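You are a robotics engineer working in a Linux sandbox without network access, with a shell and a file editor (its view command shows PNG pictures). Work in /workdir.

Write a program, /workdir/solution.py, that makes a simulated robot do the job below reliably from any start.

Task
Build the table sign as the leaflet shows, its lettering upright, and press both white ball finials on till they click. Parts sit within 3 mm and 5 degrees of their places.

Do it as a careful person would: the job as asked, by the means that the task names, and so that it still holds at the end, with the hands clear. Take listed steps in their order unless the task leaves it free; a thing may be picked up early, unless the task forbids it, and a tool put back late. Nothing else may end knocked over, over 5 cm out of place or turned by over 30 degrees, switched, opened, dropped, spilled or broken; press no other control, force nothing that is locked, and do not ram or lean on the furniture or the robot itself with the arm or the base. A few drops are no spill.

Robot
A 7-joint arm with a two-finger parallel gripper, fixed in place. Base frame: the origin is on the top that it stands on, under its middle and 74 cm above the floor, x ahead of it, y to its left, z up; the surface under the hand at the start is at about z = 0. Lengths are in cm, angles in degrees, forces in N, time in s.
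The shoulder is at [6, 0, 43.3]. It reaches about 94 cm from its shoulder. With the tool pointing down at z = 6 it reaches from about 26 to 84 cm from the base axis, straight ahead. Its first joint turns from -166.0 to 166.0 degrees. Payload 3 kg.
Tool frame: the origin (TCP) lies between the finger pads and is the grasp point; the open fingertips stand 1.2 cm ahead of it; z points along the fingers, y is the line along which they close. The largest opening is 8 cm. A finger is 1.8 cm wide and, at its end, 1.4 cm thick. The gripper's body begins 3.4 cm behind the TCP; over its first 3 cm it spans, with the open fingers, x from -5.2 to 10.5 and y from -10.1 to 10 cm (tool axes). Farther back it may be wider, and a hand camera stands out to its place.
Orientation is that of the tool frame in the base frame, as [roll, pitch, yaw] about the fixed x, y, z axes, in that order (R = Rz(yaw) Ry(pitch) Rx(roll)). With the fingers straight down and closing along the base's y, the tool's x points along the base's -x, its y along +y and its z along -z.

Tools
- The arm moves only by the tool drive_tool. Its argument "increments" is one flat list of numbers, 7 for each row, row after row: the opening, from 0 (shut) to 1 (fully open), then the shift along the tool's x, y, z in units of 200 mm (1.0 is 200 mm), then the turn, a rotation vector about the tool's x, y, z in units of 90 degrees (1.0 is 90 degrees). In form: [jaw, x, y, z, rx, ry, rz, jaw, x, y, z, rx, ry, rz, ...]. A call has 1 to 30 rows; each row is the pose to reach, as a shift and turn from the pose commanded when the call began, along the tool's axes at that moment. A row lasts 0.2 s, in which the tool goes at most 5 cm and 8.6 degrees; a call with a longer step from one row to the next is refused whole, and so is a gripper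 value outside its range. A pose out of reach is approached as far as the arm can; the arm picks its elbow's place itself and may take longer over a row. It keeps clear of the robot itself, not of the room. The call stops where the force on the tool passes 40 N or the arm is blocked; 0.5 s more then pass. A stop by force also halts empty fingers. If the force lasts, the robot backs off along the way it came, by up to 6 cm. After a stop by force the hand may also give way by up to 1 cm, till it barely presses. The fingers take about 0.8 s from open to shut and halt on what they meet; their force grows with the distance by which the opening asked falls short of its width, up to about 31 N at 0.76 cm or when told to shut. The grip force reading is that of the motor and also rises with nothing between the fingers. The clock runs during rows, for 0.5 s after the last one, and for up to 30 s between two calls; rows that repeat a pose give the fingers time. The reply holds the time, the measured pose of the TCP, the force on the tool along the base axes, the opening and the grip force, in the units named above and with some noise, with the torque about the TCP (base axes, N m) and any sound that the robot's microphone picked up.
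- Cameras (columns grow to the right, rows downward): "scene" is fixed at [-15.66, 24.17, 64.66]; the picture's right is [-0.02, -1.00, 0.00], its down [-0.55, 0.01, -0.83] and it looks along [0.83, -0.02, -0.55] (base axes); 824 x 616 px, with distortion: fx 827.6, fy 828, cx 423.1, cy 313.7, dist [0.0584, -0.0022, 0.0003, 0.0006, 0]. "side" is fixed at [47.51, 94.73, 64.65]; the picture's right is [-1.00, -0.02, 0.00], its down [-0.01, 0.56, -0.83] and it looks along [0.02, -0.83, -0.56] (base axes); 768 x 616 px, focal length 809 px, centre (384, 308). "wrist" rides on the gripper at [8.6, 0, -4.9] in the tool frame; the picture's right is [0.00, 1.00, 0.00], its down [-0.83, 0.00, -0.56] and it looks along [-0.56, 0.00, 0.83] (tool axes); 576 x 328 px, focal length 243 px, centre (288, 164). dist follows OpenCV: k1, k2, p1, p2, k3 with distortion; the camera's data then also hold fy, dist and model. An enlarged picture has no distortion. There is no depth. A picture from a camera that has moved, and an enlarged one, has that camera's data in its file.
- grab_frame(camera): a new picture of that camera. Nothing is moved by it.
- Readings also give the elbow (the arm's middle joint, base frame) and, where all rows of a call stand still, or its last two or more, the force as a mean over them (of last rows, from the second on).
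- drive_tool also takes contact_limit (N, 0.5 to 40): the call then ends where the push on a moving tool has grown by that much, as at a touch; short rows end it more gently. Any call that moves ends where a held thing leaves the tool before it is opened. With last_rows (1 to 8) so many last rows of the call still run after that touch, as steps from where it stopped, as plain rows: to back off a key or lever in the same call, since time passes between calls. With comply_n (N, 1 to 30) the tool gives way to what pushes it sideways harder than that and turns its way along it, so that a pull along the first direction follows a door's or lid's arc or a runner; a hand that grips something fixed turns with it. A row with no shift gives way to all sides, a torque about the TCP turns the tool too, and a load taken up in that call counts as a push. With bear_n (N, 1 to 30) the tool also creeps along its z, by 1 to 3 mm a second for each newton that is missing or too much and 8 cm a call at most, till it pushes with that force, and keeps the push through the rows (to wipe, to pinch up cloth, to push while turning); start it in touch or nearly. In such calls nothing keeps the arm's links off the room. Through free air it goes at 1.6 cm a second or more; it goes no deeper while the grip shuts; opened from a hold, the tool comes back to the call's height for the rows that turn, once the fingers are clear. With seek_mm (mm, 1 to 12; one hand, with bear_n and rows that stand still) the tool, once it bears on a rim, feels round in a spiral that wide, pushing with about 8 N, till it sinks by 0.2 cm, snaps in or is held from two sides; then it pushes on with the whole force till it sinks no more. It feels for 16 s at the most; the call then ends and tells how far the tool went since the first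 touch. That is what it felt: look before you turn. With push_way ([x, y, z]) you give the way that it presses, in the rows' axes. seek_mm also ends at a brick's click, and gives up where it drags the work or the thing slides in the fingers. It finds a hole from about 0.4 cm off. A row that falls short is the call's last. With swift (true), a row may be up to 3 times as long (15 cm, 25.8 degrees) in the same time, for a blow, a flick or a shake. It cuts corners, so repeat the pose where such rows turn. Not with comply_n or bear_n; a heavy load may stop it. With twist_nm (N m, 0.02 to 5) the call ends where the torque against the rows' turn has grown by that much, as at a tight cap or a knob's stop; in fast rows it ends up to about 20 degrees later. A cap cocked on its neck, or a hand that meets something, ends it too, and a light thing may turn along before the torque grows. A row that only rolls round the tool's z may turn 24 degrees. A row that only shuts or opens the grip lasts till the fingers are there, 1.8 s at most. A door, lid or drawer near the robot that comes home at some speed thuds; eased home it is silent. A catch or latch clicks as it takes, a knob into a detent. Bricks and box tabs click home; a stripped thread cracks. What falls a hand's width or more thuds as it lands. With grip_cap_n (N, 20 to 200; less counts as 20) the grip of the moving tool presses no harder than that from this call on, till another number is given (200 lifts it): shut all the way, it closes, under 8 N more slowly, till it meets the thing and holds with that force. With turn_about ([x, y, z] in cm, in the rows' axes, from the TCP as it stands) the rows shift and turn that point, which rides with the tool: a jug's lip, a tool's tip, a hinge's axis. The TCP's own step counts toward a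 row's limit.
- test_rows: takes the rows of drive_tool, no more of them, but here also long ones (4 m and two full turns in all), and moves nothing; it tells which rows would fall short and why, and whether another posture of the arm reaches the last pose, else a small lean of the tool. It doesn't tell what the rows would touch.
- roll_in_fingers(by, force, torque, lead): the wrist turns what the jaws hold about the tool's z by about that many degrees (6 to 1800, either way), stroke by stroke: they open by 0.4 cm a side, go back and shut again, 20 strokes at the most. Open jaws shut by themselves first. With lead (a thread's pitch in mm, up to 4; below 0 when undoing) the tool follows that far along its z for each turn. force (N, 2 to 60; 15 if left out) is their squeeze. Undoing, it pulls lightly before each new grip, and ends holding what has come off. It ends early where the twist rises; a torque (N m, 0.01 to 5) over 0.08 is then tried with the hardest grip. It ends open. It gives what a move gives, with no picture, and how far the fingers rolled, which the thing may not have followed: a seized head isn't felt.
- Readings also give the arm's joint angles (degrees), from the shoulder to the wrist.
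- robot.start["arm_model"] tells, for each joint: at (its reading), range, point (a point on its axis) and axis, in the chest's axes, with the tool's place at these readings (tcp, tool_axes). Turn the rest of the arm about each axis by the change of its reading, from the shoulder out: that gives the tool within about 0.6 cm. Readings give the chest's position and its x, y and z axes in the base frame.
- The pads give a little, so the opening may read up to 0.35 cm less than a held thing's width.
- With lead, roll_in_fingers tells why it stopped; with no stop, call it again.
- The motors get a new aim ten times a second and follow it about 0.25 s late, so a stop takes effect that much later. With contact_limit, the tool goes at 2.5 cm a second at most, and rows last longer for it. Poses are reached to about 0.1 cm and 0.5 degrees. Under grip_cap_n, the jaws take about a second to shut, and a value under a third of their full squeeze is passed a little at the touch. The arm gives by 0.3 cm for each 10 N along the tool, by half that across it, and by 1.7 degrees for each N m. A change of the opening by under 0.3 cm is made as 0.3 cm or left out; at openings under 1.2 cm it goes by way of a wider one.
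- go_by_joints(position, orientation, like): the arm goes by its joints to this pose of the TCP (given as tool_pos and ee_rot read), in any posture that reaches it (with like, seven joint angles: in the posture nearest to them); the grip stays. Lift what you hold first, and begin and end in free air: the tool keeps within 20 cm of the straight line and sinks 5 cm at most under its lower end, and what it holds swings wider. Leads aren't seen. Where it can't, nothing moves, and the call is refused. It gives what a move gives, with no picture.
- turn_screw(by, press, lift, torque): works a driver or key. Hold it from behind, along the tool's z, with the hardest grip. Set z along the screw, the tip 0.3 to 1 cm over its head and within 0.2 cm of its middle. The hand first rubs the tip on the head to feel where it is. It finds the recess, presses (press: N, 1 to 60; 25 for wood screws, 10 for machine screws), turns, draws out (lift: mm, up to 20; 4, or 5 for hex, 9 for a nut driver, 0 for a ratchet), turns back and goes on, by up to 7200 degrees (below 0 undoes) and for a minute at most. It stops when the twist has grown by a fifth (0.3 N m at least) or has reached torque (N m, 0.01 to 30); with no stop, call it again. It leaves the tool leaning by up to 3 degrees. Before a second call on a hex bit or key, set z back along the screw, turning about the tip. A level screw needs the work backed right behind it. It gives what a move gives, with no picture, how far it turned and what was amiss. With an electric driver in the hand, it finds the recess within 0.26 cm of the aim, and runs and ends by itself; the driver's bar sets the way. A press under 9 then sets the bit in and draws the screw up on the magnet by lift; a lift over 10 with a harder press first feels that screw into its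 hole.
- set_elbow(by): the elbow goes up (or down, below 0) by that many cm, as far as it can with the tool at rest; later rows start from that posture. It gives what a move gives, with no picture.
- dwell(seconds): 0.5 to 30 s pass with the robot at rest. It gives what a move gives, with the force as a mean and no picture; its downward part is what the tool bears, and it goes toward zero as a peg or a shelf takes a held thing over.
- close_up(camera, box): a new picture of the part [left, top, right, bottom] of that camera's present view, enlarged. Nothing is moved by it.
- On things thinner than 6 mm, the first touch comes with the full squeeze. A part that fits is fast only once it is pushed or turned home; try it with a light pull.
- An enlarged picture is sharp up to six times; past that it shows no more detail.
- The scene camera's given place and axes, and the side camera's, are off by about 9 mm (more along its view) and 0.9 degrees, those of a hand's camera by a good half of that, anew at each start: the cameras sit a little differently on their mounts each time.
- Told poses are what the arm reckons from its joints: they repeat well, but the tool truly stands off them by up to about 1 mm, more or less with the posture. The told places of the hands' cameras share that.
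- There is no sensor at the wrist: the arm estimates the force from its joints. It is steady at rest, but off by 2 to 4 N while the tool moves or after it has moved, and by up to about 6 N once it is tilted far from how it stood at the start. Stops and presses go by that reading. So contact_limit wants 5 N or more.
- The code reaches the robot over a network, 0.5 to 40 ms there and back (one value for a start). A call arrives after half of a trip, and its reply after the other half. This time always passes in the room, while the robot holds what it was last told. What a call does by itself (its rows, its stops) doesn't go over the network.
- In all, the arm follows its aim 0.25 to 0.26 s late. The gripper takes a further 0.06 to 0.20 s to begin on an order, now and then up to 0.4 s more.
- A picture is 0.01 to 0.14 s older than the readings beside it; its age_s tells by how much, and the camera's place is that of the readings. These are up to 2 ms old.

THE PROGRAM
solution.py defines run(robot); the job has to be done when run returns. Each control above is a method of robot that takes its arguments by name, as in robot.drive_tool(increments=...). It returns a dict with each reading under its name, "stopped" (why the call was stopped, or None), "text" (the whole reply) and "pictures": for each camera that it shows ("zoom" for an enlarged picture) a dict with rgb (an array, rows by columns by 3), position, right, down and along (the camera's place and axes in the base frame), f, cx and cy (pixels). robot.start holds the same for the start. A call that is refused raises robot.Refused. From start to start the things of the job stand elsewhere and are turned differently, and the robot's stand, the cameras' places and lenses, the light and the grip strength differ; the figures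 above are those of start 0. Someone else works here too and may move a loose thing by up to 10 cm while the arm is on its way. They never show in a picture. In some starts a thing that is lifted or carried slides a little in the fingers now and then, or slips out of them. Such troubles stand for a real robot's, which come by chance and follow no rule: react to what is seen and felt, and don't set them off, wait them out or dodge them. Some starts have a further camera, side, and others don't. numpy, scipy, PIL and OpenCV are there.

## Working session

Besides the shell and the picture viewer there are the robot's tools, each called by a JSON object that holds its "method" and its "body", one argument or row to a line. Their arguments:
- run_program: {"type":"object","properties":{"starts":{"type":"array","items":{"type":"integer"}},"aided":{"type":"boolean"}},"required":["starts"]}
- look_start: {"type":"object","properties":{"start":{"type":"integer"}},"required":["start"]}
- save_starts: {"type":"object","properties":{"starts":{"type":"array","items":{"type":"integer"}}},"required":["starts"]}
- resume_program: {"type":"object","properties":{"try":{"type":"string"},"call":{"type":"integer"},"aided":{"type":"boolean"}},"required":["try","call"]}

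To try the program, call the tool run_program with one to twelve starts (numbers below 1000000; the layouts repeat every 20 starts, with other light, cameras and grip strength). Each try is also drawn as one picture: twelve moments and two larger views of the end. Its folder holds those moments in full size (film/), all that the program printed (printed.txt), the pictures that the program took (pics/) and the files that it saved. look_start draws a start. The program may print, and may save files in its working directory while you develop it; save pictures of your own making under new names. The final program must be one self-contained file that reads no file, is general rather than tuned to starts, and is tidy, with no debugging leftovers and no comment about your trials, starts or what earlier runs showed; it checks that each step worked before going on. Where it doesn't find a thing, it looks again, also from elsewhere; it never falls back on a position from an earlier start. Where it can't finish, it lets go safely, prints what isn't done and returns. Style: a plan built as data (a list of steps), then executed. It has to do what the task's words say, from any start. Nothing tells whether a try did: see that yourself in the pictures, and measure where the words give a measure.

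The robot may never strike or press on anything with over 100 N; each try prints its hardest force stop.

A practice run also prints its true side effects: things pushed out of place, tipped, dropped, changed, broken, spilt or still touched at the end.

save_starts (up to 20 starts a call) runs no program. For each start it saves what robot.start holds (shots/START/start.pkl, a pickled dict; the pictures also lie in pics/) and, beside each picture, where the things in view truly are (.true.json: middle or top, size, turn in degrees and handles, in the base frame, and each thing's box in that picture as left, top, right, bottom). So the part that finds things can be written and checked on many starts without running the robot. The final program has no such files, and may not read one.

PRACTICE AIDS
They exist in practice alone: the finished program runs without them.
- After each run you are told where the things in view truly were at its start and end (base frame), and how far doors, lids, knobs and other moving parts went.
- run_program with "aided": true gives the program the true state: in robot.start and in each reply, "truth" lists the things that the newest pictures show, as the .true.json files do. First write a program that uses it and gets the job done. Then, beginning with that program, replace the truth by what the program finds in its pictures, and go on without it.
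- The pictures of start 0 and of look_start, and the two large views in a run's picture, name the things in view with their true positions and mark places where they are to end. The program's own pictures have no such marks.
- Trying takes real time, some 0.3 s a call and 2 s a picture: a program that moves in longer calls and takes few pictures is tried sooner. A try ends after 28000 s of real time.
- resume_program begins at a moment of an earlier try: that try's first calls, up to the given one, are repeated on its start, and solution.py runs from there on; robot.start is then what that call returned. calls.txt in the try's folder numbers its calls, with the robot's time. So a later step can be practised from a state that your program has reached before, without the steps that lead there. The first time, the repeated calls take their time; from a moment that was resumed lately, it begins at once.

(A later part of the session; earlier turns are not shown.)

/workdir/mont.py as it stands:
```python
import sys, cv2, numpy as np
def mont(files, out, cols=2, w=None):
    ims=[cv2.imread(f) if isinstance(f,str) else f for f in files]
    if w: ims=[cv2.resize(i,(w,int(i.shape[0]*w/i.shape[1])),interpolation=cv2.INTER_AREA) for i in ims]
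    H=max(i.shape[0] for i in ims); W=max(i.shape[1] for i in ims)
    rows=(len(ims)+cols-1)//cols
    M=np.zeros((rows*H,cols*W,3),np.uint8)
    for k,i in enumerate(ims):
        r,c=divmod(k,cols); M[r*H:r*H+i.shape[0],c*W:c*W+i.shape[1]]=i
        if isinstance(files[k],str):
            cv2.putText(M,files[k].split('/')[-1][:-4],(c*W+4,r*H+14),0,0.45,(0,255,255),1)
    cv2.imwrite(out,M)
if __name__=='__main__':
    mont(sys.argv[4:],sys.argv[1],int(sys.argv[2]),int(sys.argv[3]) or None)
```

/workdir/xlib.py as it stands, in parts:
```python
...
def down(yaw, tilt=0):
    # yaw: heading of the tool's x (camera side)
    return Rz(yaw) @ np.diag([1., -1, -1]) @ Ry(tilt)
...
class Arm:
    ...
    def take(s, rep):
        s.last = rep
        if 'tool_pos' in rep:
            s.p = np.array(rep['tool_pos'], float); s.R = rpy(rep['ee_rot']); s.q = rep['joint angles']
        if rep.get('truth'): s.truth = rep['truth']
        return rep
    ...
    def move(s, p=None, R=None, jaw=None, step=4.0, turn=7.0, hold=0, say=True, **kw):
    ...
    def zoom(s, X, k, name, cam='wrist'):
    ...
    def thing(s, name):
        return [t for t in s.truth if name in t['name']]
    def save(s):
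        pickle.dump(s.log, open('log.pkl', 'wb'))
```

View /workdir/tmp/m.png

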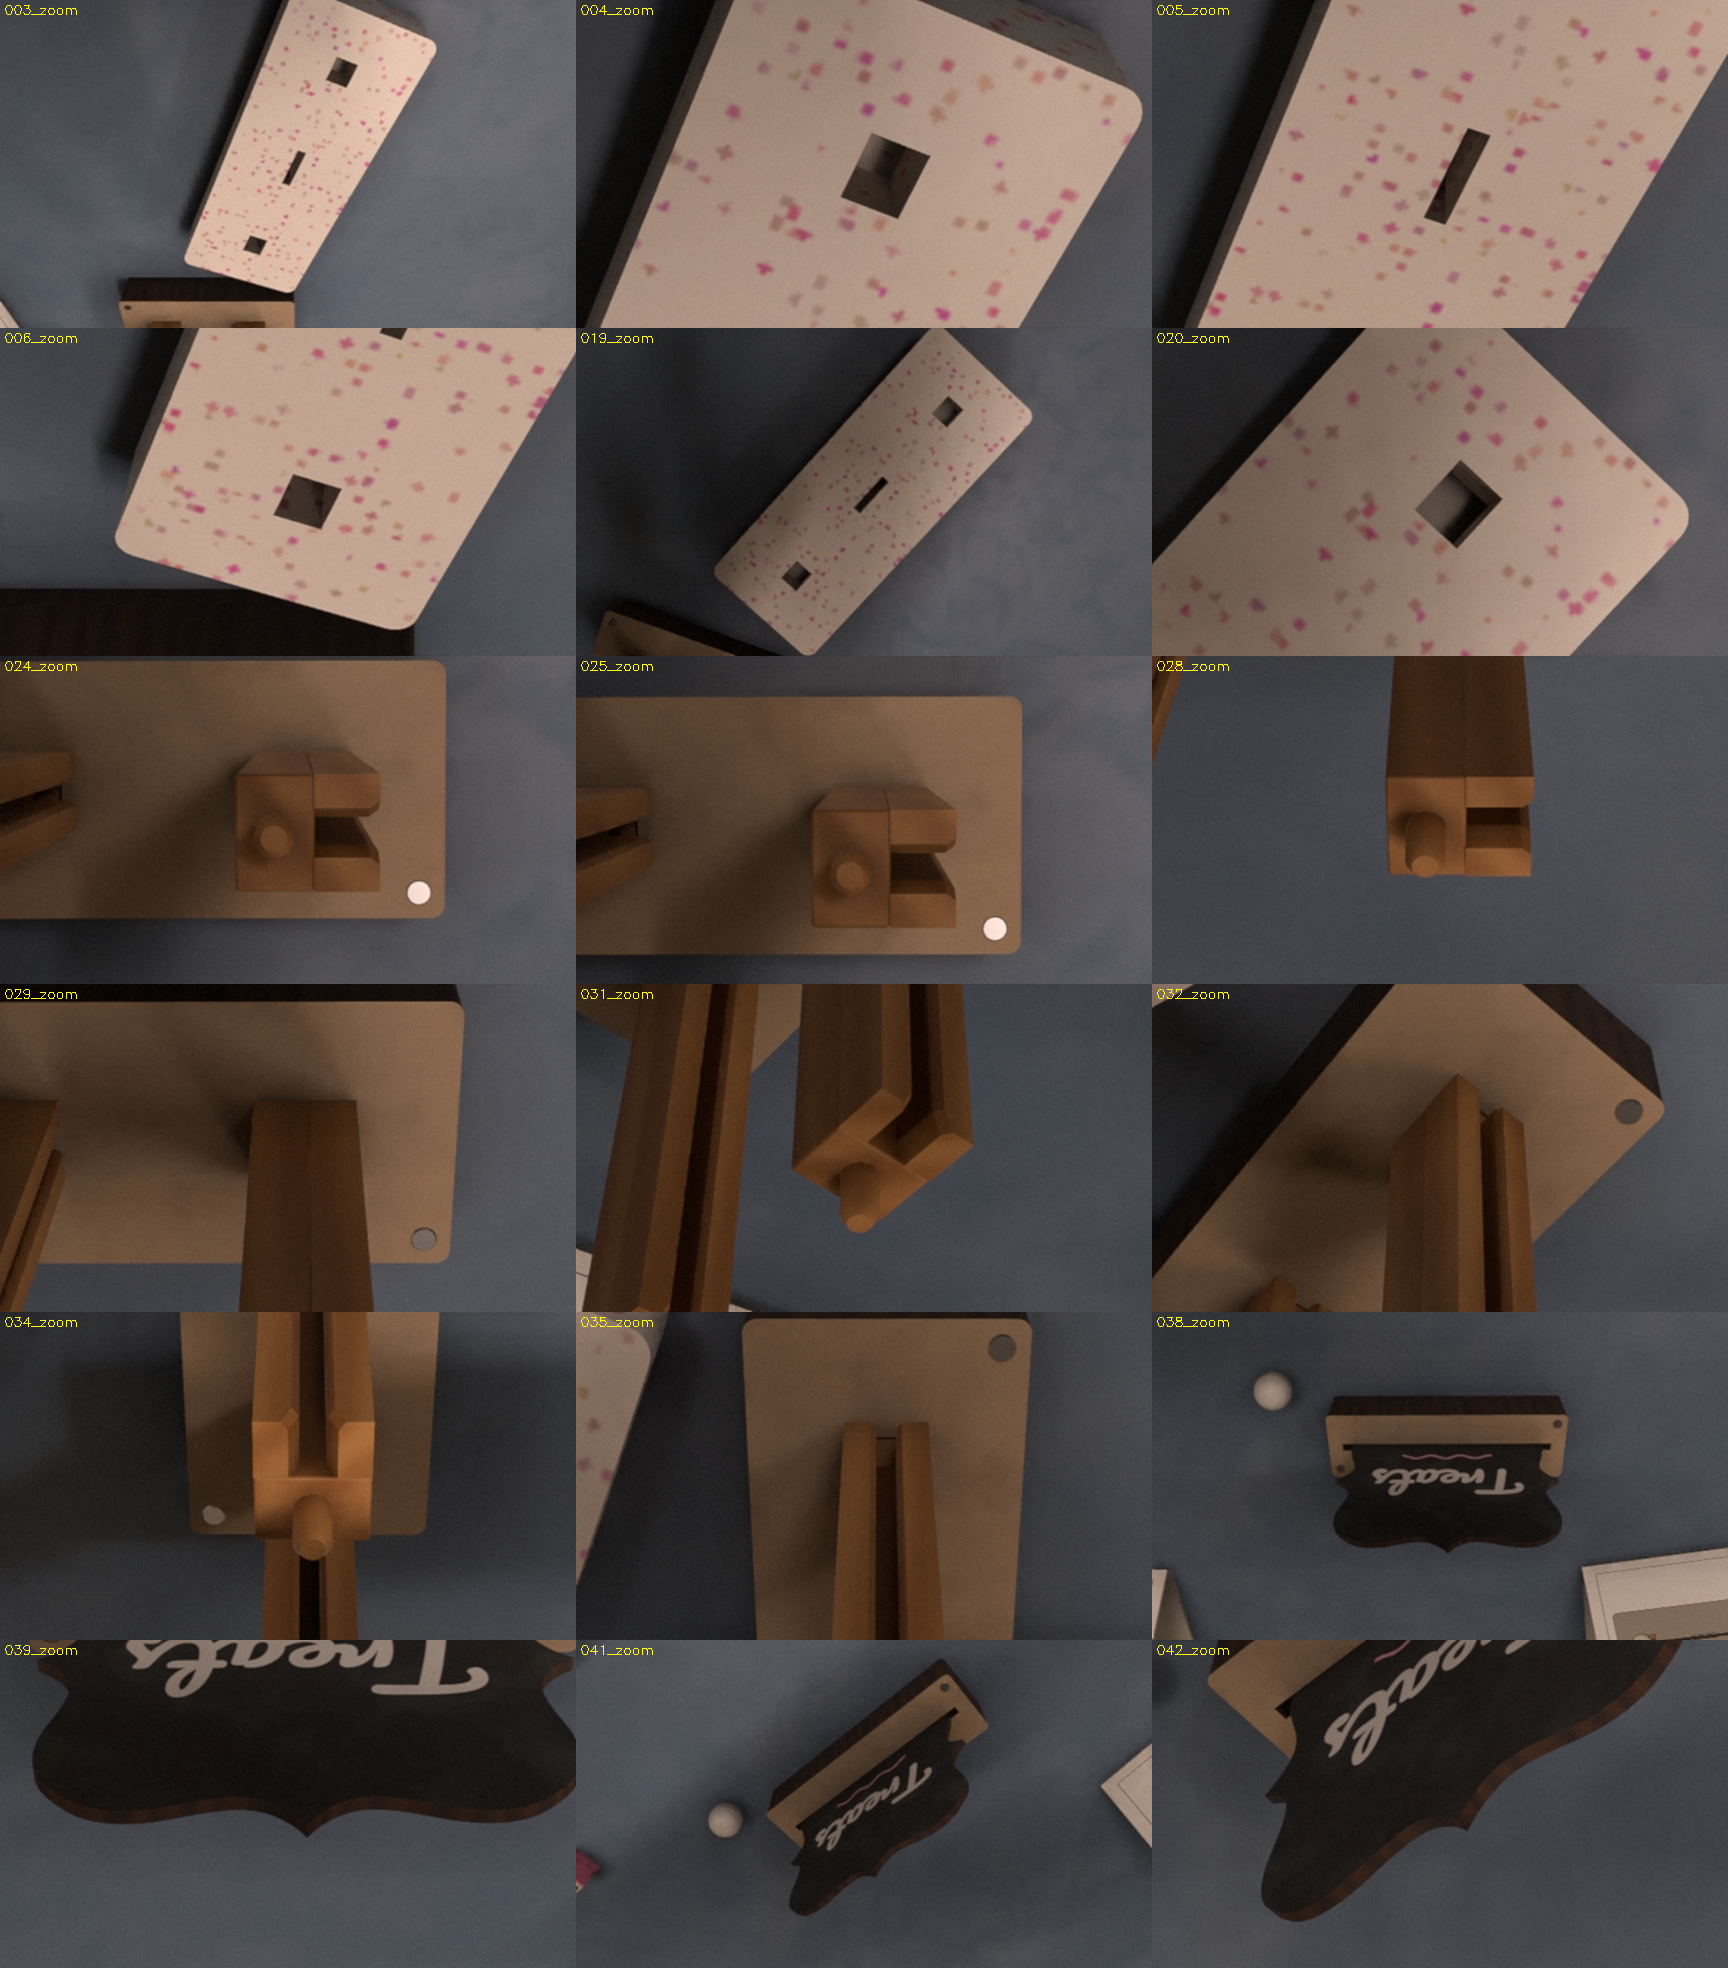

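```bash
cd /workdir; cat > x2.py <<'EOF'
def run(robot):
    a = Arm(robot)
    foot = np.array(a.thing('foot')[0]['centre']); fy = a.thing('foot')[0]['yaw']
    posts = [np.array(t['centre']) for t in a.thing('post')]
    board = np.array(a.thing('chalk')[0]['centre'])
    ball = np.array(a.thing('ball')[0]['centre'])
    def truth(n):
        robot_pic = a.take(robot.grab_frame(camera='side'))
        print('   TRUTH', [(t['centre'], t['yaw'], t['tilt'], t['foot_top_z']) for t in a.thing(n)])
    a.move(a.p + [0, 0, 3])
    for j in (1.0, 0.3, 0.0):
        a.move(jaw=j, hold=5); a.log.append(dict(robot.grab_frame(camera='wrist')['pictures']['wrist'], name='fingers', p=a.p, R=a.R, cam='wrist'))
    P = posts[0]
    R = down(180)
    a.move([P[0], P[1], 22], R, jaw=0.5)
    a.move([P[0], P[1], 12.8], R, step=2); a.move([P[0], P[1], 12.8], R)
    a.move(jaw=0, hold=5)
    truth('post')
    a.move([P[0], P[1], 17], R, step=0.5)
    truth('post')
    a.move([P[0], P[1], 30], R)
    a.move([50, -5, 32], R)
    truth('post')
    for yaw in (150, 105, 60):
        a.move([50, -5, 32], down(yaw), hold=2)
        a.zoom(a.p - [0, 0, 11], 6, 'tenon', 'scene')
        a.zoom(a.p - [0, 0, 11], 6, 'tenon')
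    a.zoom(a.p - [0, 0, 3], 2, 'held')
    a.move([P[0], P[1], 30], R)
    a.move([P[0], P[1], 17], R); a.move([P[0], P[1], 17], R)
    a.move([P[0], P[1], 12.6], R, step=0.4, contact_limit=8)
    truth('post')
    a.move(jaw=0.5, hold=5)
    a.move([P[0], P[1], 30], R)
    truth('post')
    B = board
    R = down(180)
    a.move([B[0], B[1], 25], R, jaw=0.4)
    a.move([B[0], B[1], 11.3], R, step=2); a.move([B[0], B[1], 11.3], R)
    a.move(jaw=0, hold=5)
    a.move([B[0], B[1], 16], R, step=0.5)
    truth('chalk')
    a.move([B[0], B[1], 30], R)
    a.move([50, -5, 36], down(150), hold=2)
    truth('chalk')
    a.zoom(a.p - [0, 0, 4], 3.2, 'board', 'scene')
    a.zoom(a.p - [0, 0, 4], 1.5, 'heldboard')
    a.move([50, -5, 36], down(330), hold=2)
    a.zoom(a.p - [0, 0, 4], 3.2, 'board', 'scene')
    a.move([50, -5, 36], down(240), hold=2)
    a.move([B[0], B[1], 30], R)
    a.move([B[0], B[1], 16], R); a.move([B[0], B[1], 16], R)
    a.move([B[0], B[1], 11.0], R, step=0.4, contact_limit=8)
    a.move(jaw=0.5, hold=5)
    a.move([B[0], B[1], 25], R)
    C = ball; R = down(180)
    a.move([C[0], C[1], 22], R)
    a.move([C[0], C[1], 6], R, step=2)
    a.zoom(C, 6, 'ball')
    a.move([C[0], C[1], 1.5], R, step=1); a.move([C[0], C[1], 1.5], R)
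    a.zoom(C, 4, 'ball')
    a.move(jaw=0, hold=5)
    a.move([C[0], C[1], 22], R)
    a.zoom(a.p, 4, 'ball')
    truth('ball')
    a.move([40, -20, 36], R)
    a.move([55, 0, 45], down(240, -80), hold=2)
    a.zoom(a.p, 6, 'ball', 'scene')
    a.save()
EOF
cat xlib.py x2.py > solution.py
```

```text
(no output)
```

{"method": "run_program", "body": {
  "starts": [2],
  "aided": true
}}

```text
start 2: the program ran to its end; ended at 91 s after 68 calls; force stops 0; side effects: sign finial is still touched; picture: runs/004_start2/film.png
truly, at the start (base frame, cm): terrazzo sign foot middle [42.1, -17.1, 1.6], turned -22.0 degrees; grooved post middle [57.5, -20.3, 8.0], turned -90.0 degrees; grooved post middle [57.5, -26.7, 8.0], turned -90.0 degrees; treats chalkboard middle [22.0, -32.5, 7.2], turned -180.0 degrees; white ball finial middle [10.9, -29.5, 1.1], turned 143.0 degrees; white ball finial middle [26.5, -10.5, 1.1], turned 149.0 degrees
truly, at the end (base frame, cm): terrazzo sign foot middle [42.1, -17.1, 1.6], turned -22.0 degrees; grooved post middle [57.5, -20.3, 8.0], turned -90.0 degrees; grooved post middle [57.5, -26.7, 8.0], turned -90.0 degrees; treats chalkboard middle [22.1, -32.4, 7.2], turned 180.0 degrees; white ball finial middle [55.1, 0.3, 44.7], turned 160.0 degrees; white ball finial middle [26.5, -10.5, 1.1], turned 149.0 degrees
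, -0.8] T [0.08, 0.14, -0.14] w 0.31 23.7 None [] ['mean force: [0.72, 0.0, -0.81]']
mv t=64.1 err [-0.22  0.18  0.  ] [ 0.4 -0.  -0.3] p [ 21.78 -32.32  30.  ] F [0.7, 0.4, -0.6] T [0.04, 0.09, -0.05] w 0.31 24.1 None [] []
mv t=65.4 err [ 0.03 -0.07 -0.01] [-0.1  0.3 -0.2] p [ 22.03 -32.57  15.99] F [-0.5, -0.7, -1.3] T [0.15, 0.06, 0.07] w 0.31 23.9 None [] []
mv t=66.1 err [-0.02  0.07  0.01] [-0.3 -0.1  0.2] p [ 21.98 -32.43  16.01] F [-0.6, -0.3, -0.6] T [0.18, -0.07, -0.01] w 0.31 24.4 None [] []
mv t=69.5 err [ 0.06 -0.04  0.36] [ 0.1 -0.3 -0.2] p [ 22.06 -32.54  11.36] F [0.9, 0.6, 0.4] T [0.16, -0.06, 0.03] w 0.31 24.4 stopped in row 13: the force on the tool changed by as much as was asked; the commanded pose now lies on the row's line, as far along as the tool got [] ["stopped in row 13: the force on the tool changed by as much as was asked; the commanded pose now lies on the row's line, as far along as the tool got"]
mv t=71.6 err [0. 0. 0.] [0. 0. 0.] p [ 22.06 -32.54  11.36] F [0.7, 0.4, -0.3] T [0.15, -0.07, 0.03] w 4.0 0.0 None [] ['mean force: [0.7, 0.43, -0.26]']
mv t=73.1 err [-0.02  0.04 -0.01] [0.2 0.  0.4] p [ 21.98 -32.46  24.99] F [-0.6, 0.6, 0.5] T [0.22, -0.02, -0.05] w 4.0 0.1 None [] []
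mv t=74.2 err [0.03 0.01 0.04] [-0.3  0.1 -0.1] p [ 10.93 -29.49  22.04] F [1.4, 1.0, -1.2] T [-0.11, 0.24, 0.01] w 4.0 0.1 None [] []
mv t=76.6 err [ 0.02  0.04 -0.01] [ 0.   0.2 -0.2] p [ 10.92 -29.46   5.99] F [1.3, 0.4, -1.0] T [-0.14, 0.16, 0.05] w 4.0 0.0 None [] []
mv t=78.2 err [-0.03  0.   -0.01] [ 0.   0.2 -0.1] p [ 10.87 -29.5    1.49] F [0.9, 1.2, -0.4] T [0.04, 0.2, 0.13] w 4.0 0.0 None [] []
mv t=78.9 err [-0.02  0.02 -0.01] [ 0.1 -0.2  0.2] p [ 10.88 -29.48   1.49] F [0.3, 0.6, -0.4] T [0.08, 0.11, -0.02] w 4.0 0.1 None [] []
mv t=81.0 err [ 0.   -0.01 -0.01] [0. 0. 0.] p [ 10.88 -29.49   1.48] F [0.3, 0.6, -0.4] T [0.07, 0.1, -0.03] w 2.21 24.1 None [] ['mean force: [0.3, 0.56, -0.4]']
mv t=83.1 err [-0.01 -0.02  0.05] [ 0.2 -0.2  0.2] p [ 10.89 -29.52  22.05] F [0.9, -0.4, -1.2] T [0.13, 0.03, -0.02] w 2.21 23.7 None [] []
   TRUTH [([10.9, -29.5, 21.6], 142.0, 0, [20.5, 22.7]), ([26.5, -10.5, 1.1], 149.0, 0, [0.0, 2.2])]
mv t=86.3 err [ 0.03 -0.12 -0.1 ] [-0.2  0.1 -0.2] p [ 40.03 -20.12  35.9 ] F [-1.1, 0.2, -1.1] T [0.0, -0.07, 0.0] w 2.18 23.9 None [] []
mv t=90.8 err [0.01 0.08 0.02] [-0.03 -0.05 -0.2 ] p [55.01  0.08 45.02] F [-1.7, 1.3, -1.2] T [0.46, -0.19, -0.38] w 2.18 23.8 None [] ['mean force: [-1.63, 1.35, -1.12]']
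```

```bash
cd /workdir; head -32 runs/004_start2/printed.txt | cut -c1-220; python3 - <<'EOF'
import pickle,cv2
from mont import mont
L=pickle.load(open('runs/004_start2/log.pkl','rb'))
print([(i,p['name'],p['cam']) for i,p in enumerate(L)])
mont([p['rgb'][...,::-1].copy() for p in L if p['cam']=='wrist'],'tmp/m.png',3)
mont([p['rgb'][...,::-1].copy() for p in L if p['cam']!='wrist'],'tmp/m2.png',3,600)
EOF
```

```text
mv t=0.8 err [-0.03 -0.03  0.02] [0. 0. 0.] p [47.57 -9.6  31.63] F [-0.2, 0.1, -1.0] T [0.03, 0.04, -0.1] w 8.01 0.0 None [] []
mv t=2.5 err [ 0.    0.02 -0.01] [0. 0. 0.] p [47.57 -9.58 31.62] F [-0.1, 0.2, -0.9] T [0.03, 0.05, -0.09] w 8.01 0.0 None [] ['mean force: [-0.13, 0.12, -0.89]']
mv t=4.9 err [0. 0. 0.] [0. 0. 0.] p [47.57 -9.58 31.62] F [-0.1, 0.1, -0.9] T [0.04, 0.04, -0.1] w 2.35 0.0 None [] ['mean force: [-0.11, 0.15, -0.89]']
mv t=7.0 err [0. 0. 0.] [0. 0. 0.] p [47.57 -9.58 31.62] F [-0.1, 0.1, -0.9] T [0.04, 0.04, -0.1] w 0.0 18.4 None [] ['mean force: [-0.14, 0.09, -0.9]']
mv t=8.6 err [ 0.08 -0.02 -0.03] [ 0.1  0.1 -0. ] p [ 57.58 -20.32  21.97] F [0.3, 0.4, -0.3] T [-0.04, 0.12, 0.06] w 4.0 0.0 None [] []
mv t=10.1 err [-0.02 -0.02 -0.04] [-0.  -0.1 -0. ] p [ 57.48 -20.32  12.76] F [-0.7, 1.0, -1.4] T [0.12, -0.07, -0.1] w 4.0 0.1 None [] []
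mv t=10.8 err [-0.04 -0.01  0.09] [-0.  -0.1 -0. ] p [ 57.46 -20.31  12.89] F [-0.4, 0.8, -1.0] T [0.04, 0.08, -0.07] w 4.0 0.2 None [] []
mv t=12.9 err [0. 0. 0.] [0. 0. 0.] p [ 57.46 -20.31  12.89] F [-0.4, 0.9, -1.0] T [0.06, 0.08, -0.07] w 2.16 24.1 None [] ['mean force: [-0.4, 0.92, -0.99]']
   TRUTH [([57.5, -20.3, 8.0], -90.0, 0, [0.7, 15.3]), ([57.5, -26.7, 8.0], -90.0, 0, [0.7, 15.3])]
mv t=15.3 err [-0.03  0.04 -0.03] [-0.  0.  0.] p [ 57.47 -20.26  16.97] F [-0.6, 1.0, -0.8] T [-0.13, -0.29, -0.01] w 2.16 24.2 None [] []
   TRUTH [([57.5, -20.2, 12.1], -90.0, 0, [4.8, 19.4]), ([57.5, -26.7, 8.0], -90.0, 0, [0.7, 15.3])]
mv t=16.7 err [ 0.04  0.05 -0.01] [-0.  0.  0.] p [ 57.54 -20.25  29.99] F [0.3, 1.2, -2.0] T [0.26, -0.04, -0.11] w 2.16 24.2 None [] []
mv t=18.2 err [ 0.05 -0.03 -0.04] [-0.1  0.   0. ] p [50.05 -5.03 31.96] F [0.2, -0.6, -0.6] T [0.18, -0.1, 0.09] w 2.16 23.9 None [] []
   TRUTH [([50.1, -5.0, 27.1], -90.0, 0, [19.8, 34.4]), ([57.5, -26.7, 8.0], -90.0, 0, [0.7, 15.3])]
mv t=20.2 err [0.03 0.01 0.06] [-0.12  0.19  0.2 ] p [50.03 -4.99 32.06] F [0.5, -0.4, -0.9] T [0.25, 0.19, -0.06] w 2.16 23.8 None [] ['mean force: [0.49, -0.3, -0.74]']
mv t=22.6 err [ 0.03  0.01 -0.05] [ 0.32 -0.02 -0.  ] p [50.03 -4.99 31.95] F [1.0, 2.1, 0.4] T [-0.17, 0.08, -0.04] w 2.16 23.8 None [] ['mean force: [0.83, 1.9, 0.3]']
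mv t=25.0 err [-0.01  0.   -0.04] [-0.09  0.05  0.1 ] p [49.99 -5.   31.96] F [0.3, 1.3, 0.6] T [0.11, 0.05, -0.07] w 2.16 24.3 None [] ['mean force: [0.3, 1.34, 0.51]']
mv t=29.2 err [-0.16 -0.05  0.08] [-0.2 -0.4 -0.5] p [ 57.34 -20.35  30.08] F [-0.1, 0.0, -1.5] T [0.14, -0.04, -0.11] w 2.16 23.6 None [] []
mv t=30.5 err [-0.03  0.01  0.06] [ 0.1  0.1 -0. ] p [ 57.47 -20.29  17.06] F [0.1, 0.1, -0.4] T [0.08, 0.19, -0.11] w 2.16 24.1 None [] []
mv t=31.2 err [-0.06  0.01 -0.03] [ 0.1  0.2 -0. ] p [ 57.44 -20.29  16.97] F [0.2, 0.3, -0.5] T [0.06, 0.13, -0.03] w 2.16 24.3 None [] []
mv t=34.1 err [ 0.06 -0.09  0.27] [ 0.1  0.2 -0. ] p [ 57.56 -20.39  12.87] F [-0.4, 1.0, 0.7] T [-0.28, 0.12, 0.02] w 2.16 24.3 stopped in row 11: the force on the tool changed by as much as was asked; the commanded pos
   TRUTH [([57.6, -20.3, 8.0], -90.0, 0, [0.7, 15.3]), ([57.5, -26.7, 8.0], -90.0, 0, [0.7, 15.3])]
mv t=36.1 err [0. 0. 0.] [-0.1 -0.   0. ] p [ 57.56 -20.39  12.87] F [-0.2, 1.2, 0.3] T [-0.24, 0.11, 0.02] w 3.98 0.2 None [] ['mean force: [-0.24, 1.25, 0.35]']
mv t=37.6 err [-0.07  0.07  0.02] [-0.1 -0.1 -0. ] p [ 57.43 -20.23  30.02] F [-0.3, -0.4, -0.2] T [0.19, 0.02, -0.05] w 3.98 0.0 None [] []
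   TRUTH [([57.5, -20.3, 8.0], -90.0, 0, [0.7, 15.3]), ([57.5, -26.7, 8.0], -90.0, 0, [0.7, 15.3])]
mv t=40.2 err [ 0.01  0.01 -0.04] [ 0.  -0.3  0.1] p [ 22.01 -32.49  24.96] F [-0.1, 0.5, -0.9] T [0.12, 0.06, 0.04] w 3.16 0.0 None [] []
mv t=42.1 err [-0.01 -0.1  -0.06] [ 0.1 -0.   0. ] p [ 21.99 -32.6   11.24] F [0.5, 1.1, -0.1] T [-0.05, 0.21, -0.05] w 3.16 0.0 None [] []
mv t=42.8 err [ 0.04 -0.02  0.05] [ 0.1  0.1 -0. ] p [ 22.04 -32.52  11.35] F [0.5, 0.5, 0.1] T [0.05, -0.03, -0.02] w 3.16 0.0 None [] []
mv t=45.0 err [0.01 0.   0.  ] [-0.4  0.2  0. ] p [ 22.05 -32.52  11.35] F [0.8, -0.1, 0.0] T [0.14, 0.3, 0.21] w 0.31 24.7 None [] ['mean force: [0.74, -0.03, -0.02]']
mv t=47.5 err [-0.07  0.06  0.  ] [ 0.1 -0.   0. ] p [ 21.93 -32.44  16.  ] F [-0.6, -0.5, -2.0] T [0.26, 0.07, -0.09] w 0.31 24.0 None [] []
   TRUTH [([21.9, -32.4, 11.9], -180.0, 0, [5.4, 18.3])]
mv t=48.8 err [-0.01 -0.07  0.05] [ 0.1  0.1 -0. ] p [ 21.99 -32.57  30.05] F [-0.4, 1.2, -1.0] T [0.15, 0.05, -0.09] w 0.31 24.0 None [] []
[(0, 'fingers', 'wrist'), (1, 'fingers', 'wrist'), (2, 'fingers', 'wrist'), (3, 'tenon', 'scene'), (4, 'tenon', 'wrist'), (5, 'tenon', 'scene'), (6, 'tenon', 'wrist'), (7, 'tenon', 'scene'), (8, 'tenon', 'wrist'), (9, 'held', 'wrist'), (10, 'board', 'scene'), (11, 'heldboard', 'wrist'), (12, 'board', 'scene'), (13, 'ball', 'wrist'), (14, 'ball', 'wrist'), (15, 'ball', 'wrist'), (16, 'ball', 'scene')]
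```

View /workdir/tmp/m.png

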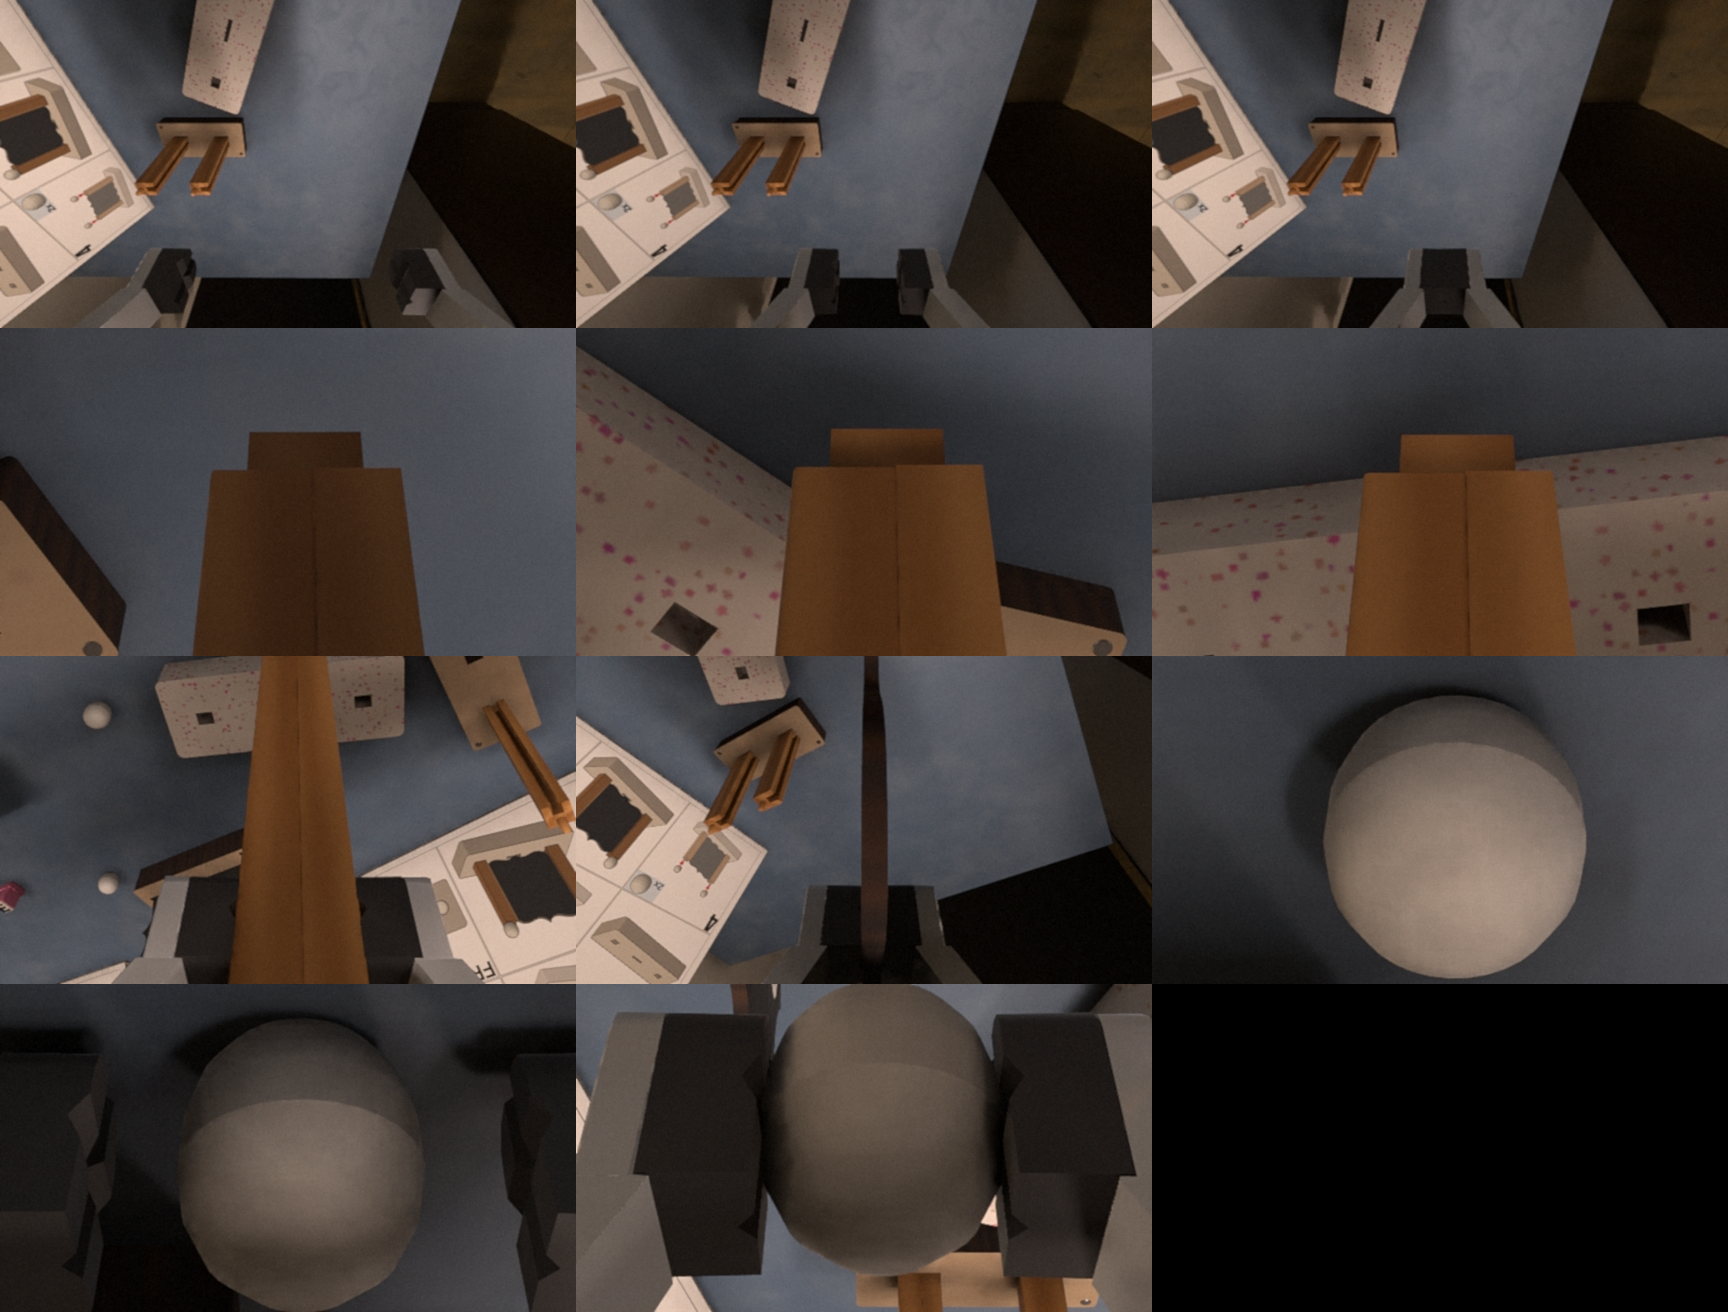

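View /workdir/tmp/m2.png

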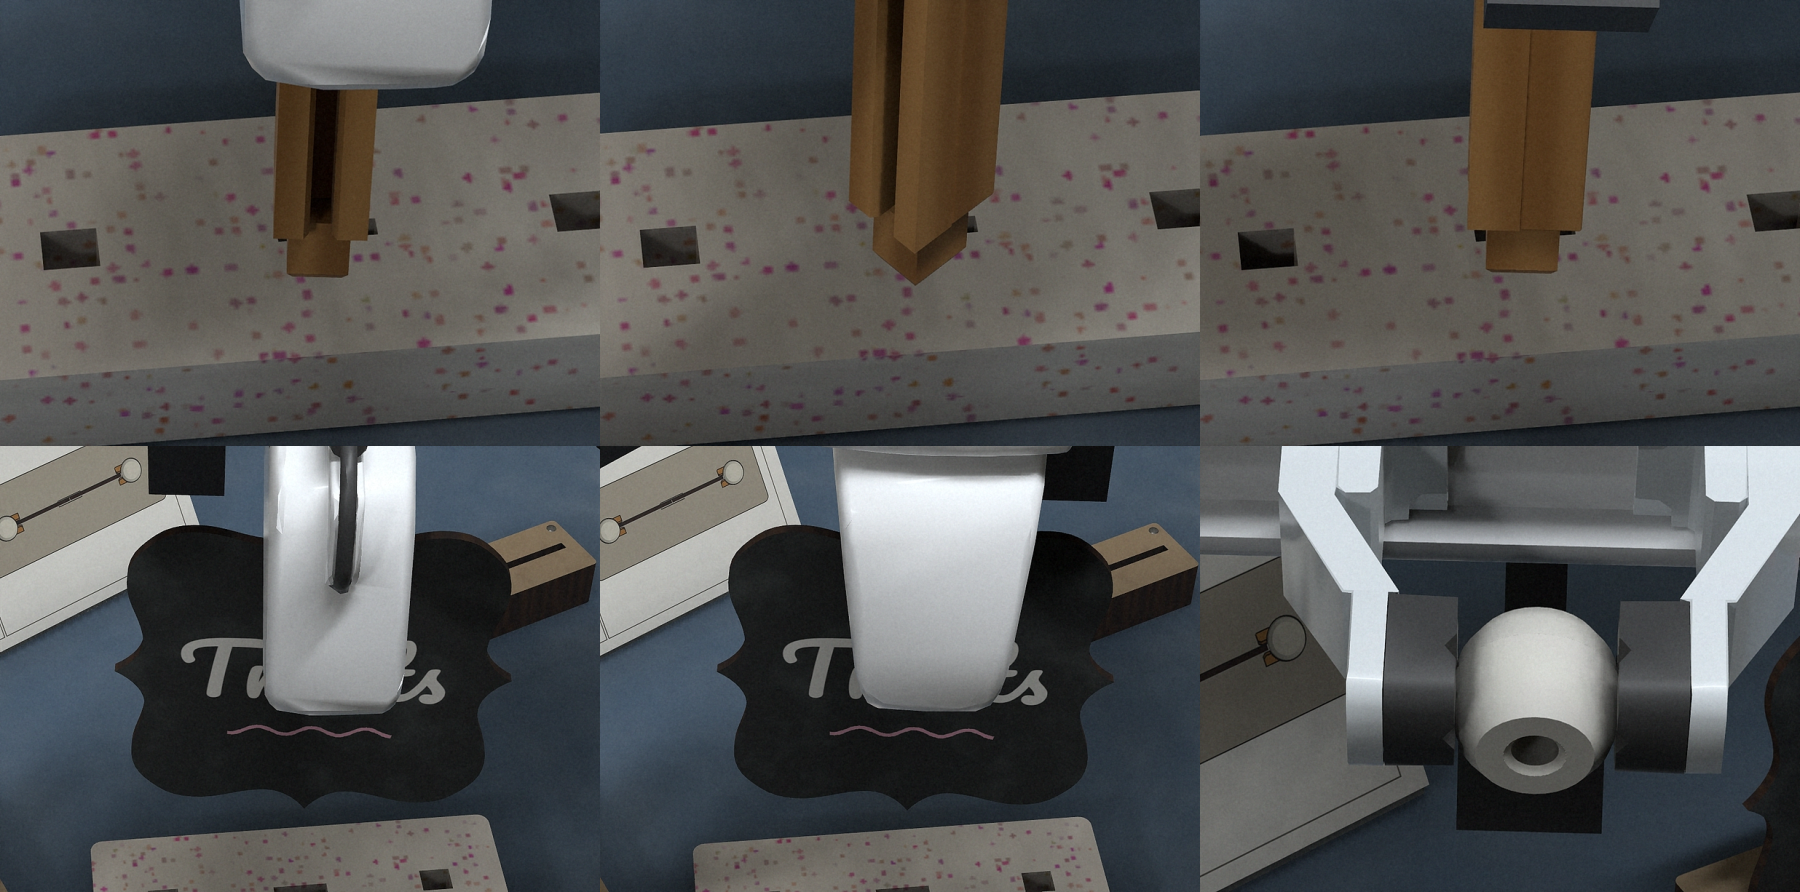

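```bash
mkdir -p /workdir/src; cd /workdir; cat > src/a_head.py <<'EOF'
"""Build the table sign: two posts into the foot, the board into their grooves, a finial on each post.

Lengths are in cm, angles in degrees, forces in N. A pose is a 4 x 4 matrix in the base frame.
"""
import itertools
from collections import namedtuple

import cv2
import numpy as np
from scipy.spatial import ConvexHull
from scipy.spatial.transform import Rotation


class Trouble(Exception):
    """A step did not work; the message says what was seen or felt."""


# ---------------------------------------------------------------- poses

UP = np.array([0.0, 0.0, 1.0])


def pose(position=(0, 0, 0), turn=(0, 0, 0)):
    """A pose from a position and a rotation vector."""
    result = np.eye(4)
    result[:3, :3] = cv2.Rodrigues(np.radians(np.asarray(turn, float)))[0]
    result[:3, 3] = position
    return result


def flat(x, y, z=0.0, yaw=0.0):
    return pose((x, y, z), (0, 0, yaw))


def inverse(frame):
    result = np.eye(4)
    result[:3, :3] = frame[:3, :3].T
    result[:3, 3] = -frame[:3, :3].T @ frame[:3, 3]
    return result


def carry(frame, points):
    return np.asarray(points, float) @ frame[:3, :3].T + frame[:3, 3]


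def shifted(frame, by):
    return pose(by) @ frame


def raised(frame, by):
    return shifted(frame, UP * by)


def turn_of(frame):
    return Rotation.from_matrix(frame[:3, :3]).as_rotvec(degrees=True)


def heading(vector):
    return np.degrees(np.arctan2(vector[1], vector[0]))


def lean_of(frame):
    return np.degrees(np.arccos(np.clip(frame[2, 2], -1, 1)))


def wrap(angle):
    return (angle + 180) % 360 - 180


def norm(vector, axis=-1):
    return np.linalg.norm(vector, axis=axis)


def unit(vector):
    vector = np.asarray(vector, float)
    return vector / np.maximum(norm(vector)[..., None], 1e-9)
EOF
cat > src/b_shape.py <<'EOF'


# ---------------------------------------------------------------- shapes

def box(xs, ys, zs):
    return np.array(list(itertools.product(xs, ys, zs)), float)


def prism(outline, zs):
    return np.array([(x, y, z) for x, y in outline for z in zs], float)


def rounded(length, width, radius):
    angles = np.radians(np.arange(4)[:, None] * 90 + np.linspace(0, 90, 4)).ravel()
    corners = np.repeat([(1, 1), (-1, 1), (-1, -1), (1, -1)], 4, 0) * (length / 2 - radius, width / 2 - radius)
    return corners + radius * np.c_[np.cos(angles), np.sin(angles)]


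def lathe(profile, x=0.0):
    angles = np.radians(np.arange(0, 360, 15))
    return np.array([(x + r * np.cos(a), r * np.sin(a), z) for r, z in profile for a in angles])


def rim(x, length, width, z):
    """The edges of a rectangular opening in a top face."""
    corners = np.array([(1, 1, 0), (-1, 1, 0), (-1, -1, 0), (1, -1, 0)]) * (length / 2, width / 2, 0) + (x, 0, z)
    return [(a, b, UP, UP, True) for a, b in zip(corners, np.roll(corners, -1, 0))]


def solid_edges(corners):
    """The edges of a convex solid: both ends, the normals of both faces, and whether it is a crease."""
    hull = ConvexHull(corners)
    edges = []
    for face, others in enumerate(hull.neighbors):
        for k, other in enumerate(others):
            one, two = hull.equations[face, :3], hull.equations[other, :3]
            if other > face and one @ two < 0.9999:
                a, b = corners[np.delete(hull.simplices[face], k)]
                edges.append((a, b, one, two, one @ two < 0.5))
    return edges


class Shape:
    """Convex solids that block sight and the hand, and points on the edges that a camera can see."""

    def __init__(self, solids, edges=None, spacing=0.25):
        self.solids = solids
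        self.planes = [np.unique(ConvexHull(s).equations.round(4), axis=0) for s in solids]
        self.corners = np.vstack(solids)
        self.middle = (self.corners.min(0) + self.corners.max(0)) / 2
        self.radius = norm(self.corners - self.middle).max()
        if edges is None:
            edges = [edge for solid in solids for edge in solid_edges(solid)]
        rows = []
        for a, b, one, two, crease in edges:
            count = max(1, round(norm(b - a) / spacing))
            for share in (np.arange(count) + 0.5) / count:
                rows.append(np.r_[a + share * (b - a), unit(b - a), one, two, crease])
        rows = np.array(rows).reshape(-1, 13)
        self.points, self.tangents, self.one, self.two = np.split(rows[:, :12], 4, axis=1)
        self.crease = rows[:, 12] > 0

    def facing(self, eye):
        sight = unit(eye - self.points)
        one, two = (sight * self.one).sum(1) > 0, (sight * self.two).sum(1) > 0
        return (one != two) | (self.crease & one)

    def hides(self, eye, points, margin):
        """Which points have one of the solids, grown by the margin, between them and the eye."""
        hidden = np.zeros(len(points), bool)
        for planes in self.planes:
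            start = points @ planes[:, :3].T + planes[:, 3] - margin
            rate = (eye - points) @ planes[:, :3].T
            cross = -start / np.where(np.abs(rate) < 1e-9, 1e-9, rate)
            enter = np.where(rate <= -1e-9, cross, 0).max(1, initial=0)
            leave = np.where(rate > -1e-9, cross, 1).min(1, initial=1)
            hidden |= enter < leave
        return hidden

    def distance(self, points):
        """A lower bound on how far each point lies outside the shape."""
        return np.min([(points @ p[:, :3].T + p[:, 3]).max(-1) for p in self.planes], axis=0)
EOF
cat > meas.py <<'EOF'
# offline parametric shape measurement
exec(open('src/a_head.py').read()+open('src/b_shape.py').read())
import pickle
from scipy.optimize import least_squares
def cam(p, m):
    C=np.eye(4); C[:3,:3]=np.array([p['right'],p['down'],p['along']]).T; C[:3,3]=p['position']
    return C@pose(m[:3],m[3:])
def prj(p,C,X):
    d=carry(inverse(C),X); return np.c_[p['cx']+p['f']*d[:,0]/d[:,2],p['cy']+p['f']*d[:,1]/d[:,2]]
def search(p,uv,n,r):
    if 'im' not in p: p['im']=cv2.GaussianBlur(np.sqrt(p['rgb'].astype(np.float32)+4),(0,0),0.8)
    s=np.arange(-r-1,r+2); t=np.c_[-n[:,1],n[:,0]]
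    prof=0
    for k in (-2,-1,0,1,2):
        g=(uv[:,None]+s[None,:,None]*n[:,None]+k*t[:,None]-0.5).astype(np.float32)
        prof=prof+cv2.remap(p['im'],g[...,0],g[...,1],cv2.INTER_LINEAR,borderMode=cv2.BORDER_REPLICATE)/5
    g=norm(prof[:,2:]-prof[:,:-2]); s=s[1:-1]
    pk=(g[:,1:-1]>=g[:,2:])&(g[:,1:-1]>=g[:,:-2])
    k=np.argmax(pk*g[:,1:-1]*np.exp(-0.5*(s[1:-1]/(0.6*r))**2),1)+1; i=np.arange(len(k))
    a,b,c=g[i,k-1],g[i,k],g[i,k+1]
    return s[k]+0.5*(a-c)/np.minimum(a-2*b+c,-1e-6), b*pk[i,k-1]
def measure(pics, build, X, free, radii, out=None, prior={}):
    """build(X,pic)->list of (segments[(a,b)], pose, occluder shape or None, visibility fn)"""
    def model(X,p):
        return build(X,p)
    for r in radii:
        obs=[]
        for p in pics:
            C=cam(p,X['m_'+p['cam']]); P,T,vis=build(X,p,C[:3,3])
            uv=prj(p,C,P); t=unit(prj(p,C,P+0.01*T)-uv); n=np.c_[-t[:,1],t[:,0]]
            H,W=p['rgb'].shape[:2]
            vis=vis&(uv[:,0]>5)&(uv[:,1]>5)&(uv[:,0]<W-5)&(uv[:,1]<H-5)
            if vis.sum()==0: continue
            s,b=search(p,uv[vis],n[vis],r); ok=b>0.12
            idx=np.flatnonzero(vis)[ok]
            obs.append((p,idx,(uv[vis]+s[:,None]*n[vis])[ok],n[idx]))
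        x0=np.concatenate([np.atleast_1d(X[k]) for k in free]).astype(float)
        def un(x):
            Y=dict(X); i=0
            for k in free:
                n=np.size(X[k]); Y[k]=x[i:i+n] if np.ndim(X[k]) else x[i]; i+=n
            return Y
        def res(x):
            Y=un(x); R=[]
            for p,idx,o,n in obs:
                P=build(Y,p,None)[0]
                R.append(((prj(p,cam(p,Y['m_'+p['cam']]),P[idx])-o)*n).sum(1))
            R.append((x-x0)*0.5)
            return np.concatenate(R)
        s=least_squares(res,x0,loss='cauchy',f_scale=max(r/5,0.7),max_nfev=12,diff_step=None); X=un(s.x)
    print('median res',np.median(np.abs(s.fun)).round(2),len(s.fun),{k:np.round(X[k],3).tolist() for k in free})
    if out:
        ims=[]
        for p,idx,o,n in obs:
            im=cv2.convertScaleAbs(p['rgb'][...,::-1].copy(),alpha=1.5); C=cam(p,X['m_'+p['cam']]); P,T,vis=build(X,p,C[:3,3])
            for u in prj(p,C,P[vis]):
                if 0<=u[0]<im.shape[1] and 0<=u[1]<im.shape[0]: im[int(u[1]),int(u[0])]=(0,255,0)
            ims.append(im)
        from mont import mont
        mont(ims[:9],out,3)
    return X
def segs(S,n=8):
    P=[];T=[]
    for a,b in S:
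        a=np.array(a,float);b=np.array(b,float)
        for s in (np.arange(n)+1)/(n+1): P.append(a+s*(b-a));T.append(unit(b-a))
    return np.array(P),np.array(T)
def rect(x,y,l,w,z,cut=0):
    a,b=l/2,w/2
    return [((x+a-cut,y+b,z),(x-a+cut,y+b,z)),((x+a-cut,y-b,z),(x-a+cut,y-b,z)),((x+a,y+b-cut,z),(x+a,y-b+cut,z)),((x-a,y+b-cut,z),(x-a,y-b+cut,z))]
EOF
cat > m1.py <<'EOF'
exec(open('meas.py').read())
L=pickle.load(open('runs/003_start2/log.pkl','rb'))
def foot(X,p,eye):
    P1,T1=segs(rect(0,0,X['L'],X['W'],0,1),30)
    P2,T2=segs(rect(X['h1'],0,X['hl'],X['hw'],0)+rect(-X['h1'],0,X['hl'],X['hw'],0)+rect(0,0,X['sl'],X['sw'],0))
    F=pose(X['p'][:3],[0,0,X['p'][3]])
    P=np.r_[P1,P2];T=np.r_[T1,T2]
    return carry(F,P),T@F[:3,:3].T,np.ones(len(P),bool)
X=dict(m_wrist=np.zeros(6),p=np.array([42.1,-17.1,3.2,-22]),L=20.,W=8.,h1=6.7,hl=1.5,hw=1.3,sl=2.6,sw=.55)
X=measure([p for p in L if p['name']=='foot'],foot,X,['m_wrist','p'],[14,10,6,4])
X=measure([p for p in L if p['name'] in('foot','hole')],foot,X,['m_wrist','p','h1','hl','hw','sl','sw'],[10,6,4,4])
X=measure([p for p in L if p['name'] in('foot','hole')],foot,X,['m_wrist','p','h1','hl','hw','sl','sw','L','W'],[4,4],'tmp/m.png')
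pickle.dump(X,open('tmp/X.pkl','wb'))
EOF
python3 m1.py
```

```text
median res 0.29 863 {'m_wrist': [-0.222, -0.115, 0.15, 0.025, -0.168, -0.589], 'p': [42.018, -17.114, 3.264, -21.799]}
median res 0.29 1715 {'m_wrist': [0.067, -0.032, 0.065, 0.147, -0.674, 0.813], 'p': [42.025, -17.114, 3.316, -23.334], 'h1': 6.649, 'hl': 1.424, 'hw': 1.223, 'sl': 2.553, 'sw': 0.511}
median res 0.28 1716 {'m_wrist': [0.044, -0.02, 0.408, 0.167, -0.636, 0.795], 'p': [42.025, -17.114, 3.316, -23.316], 'h1': 6.577, 'hl': 1.408, 'hw': 1.21, 'sl': 2.525, 'sw': 0.505, 'L': 19.778, 'W': 7.928}
```

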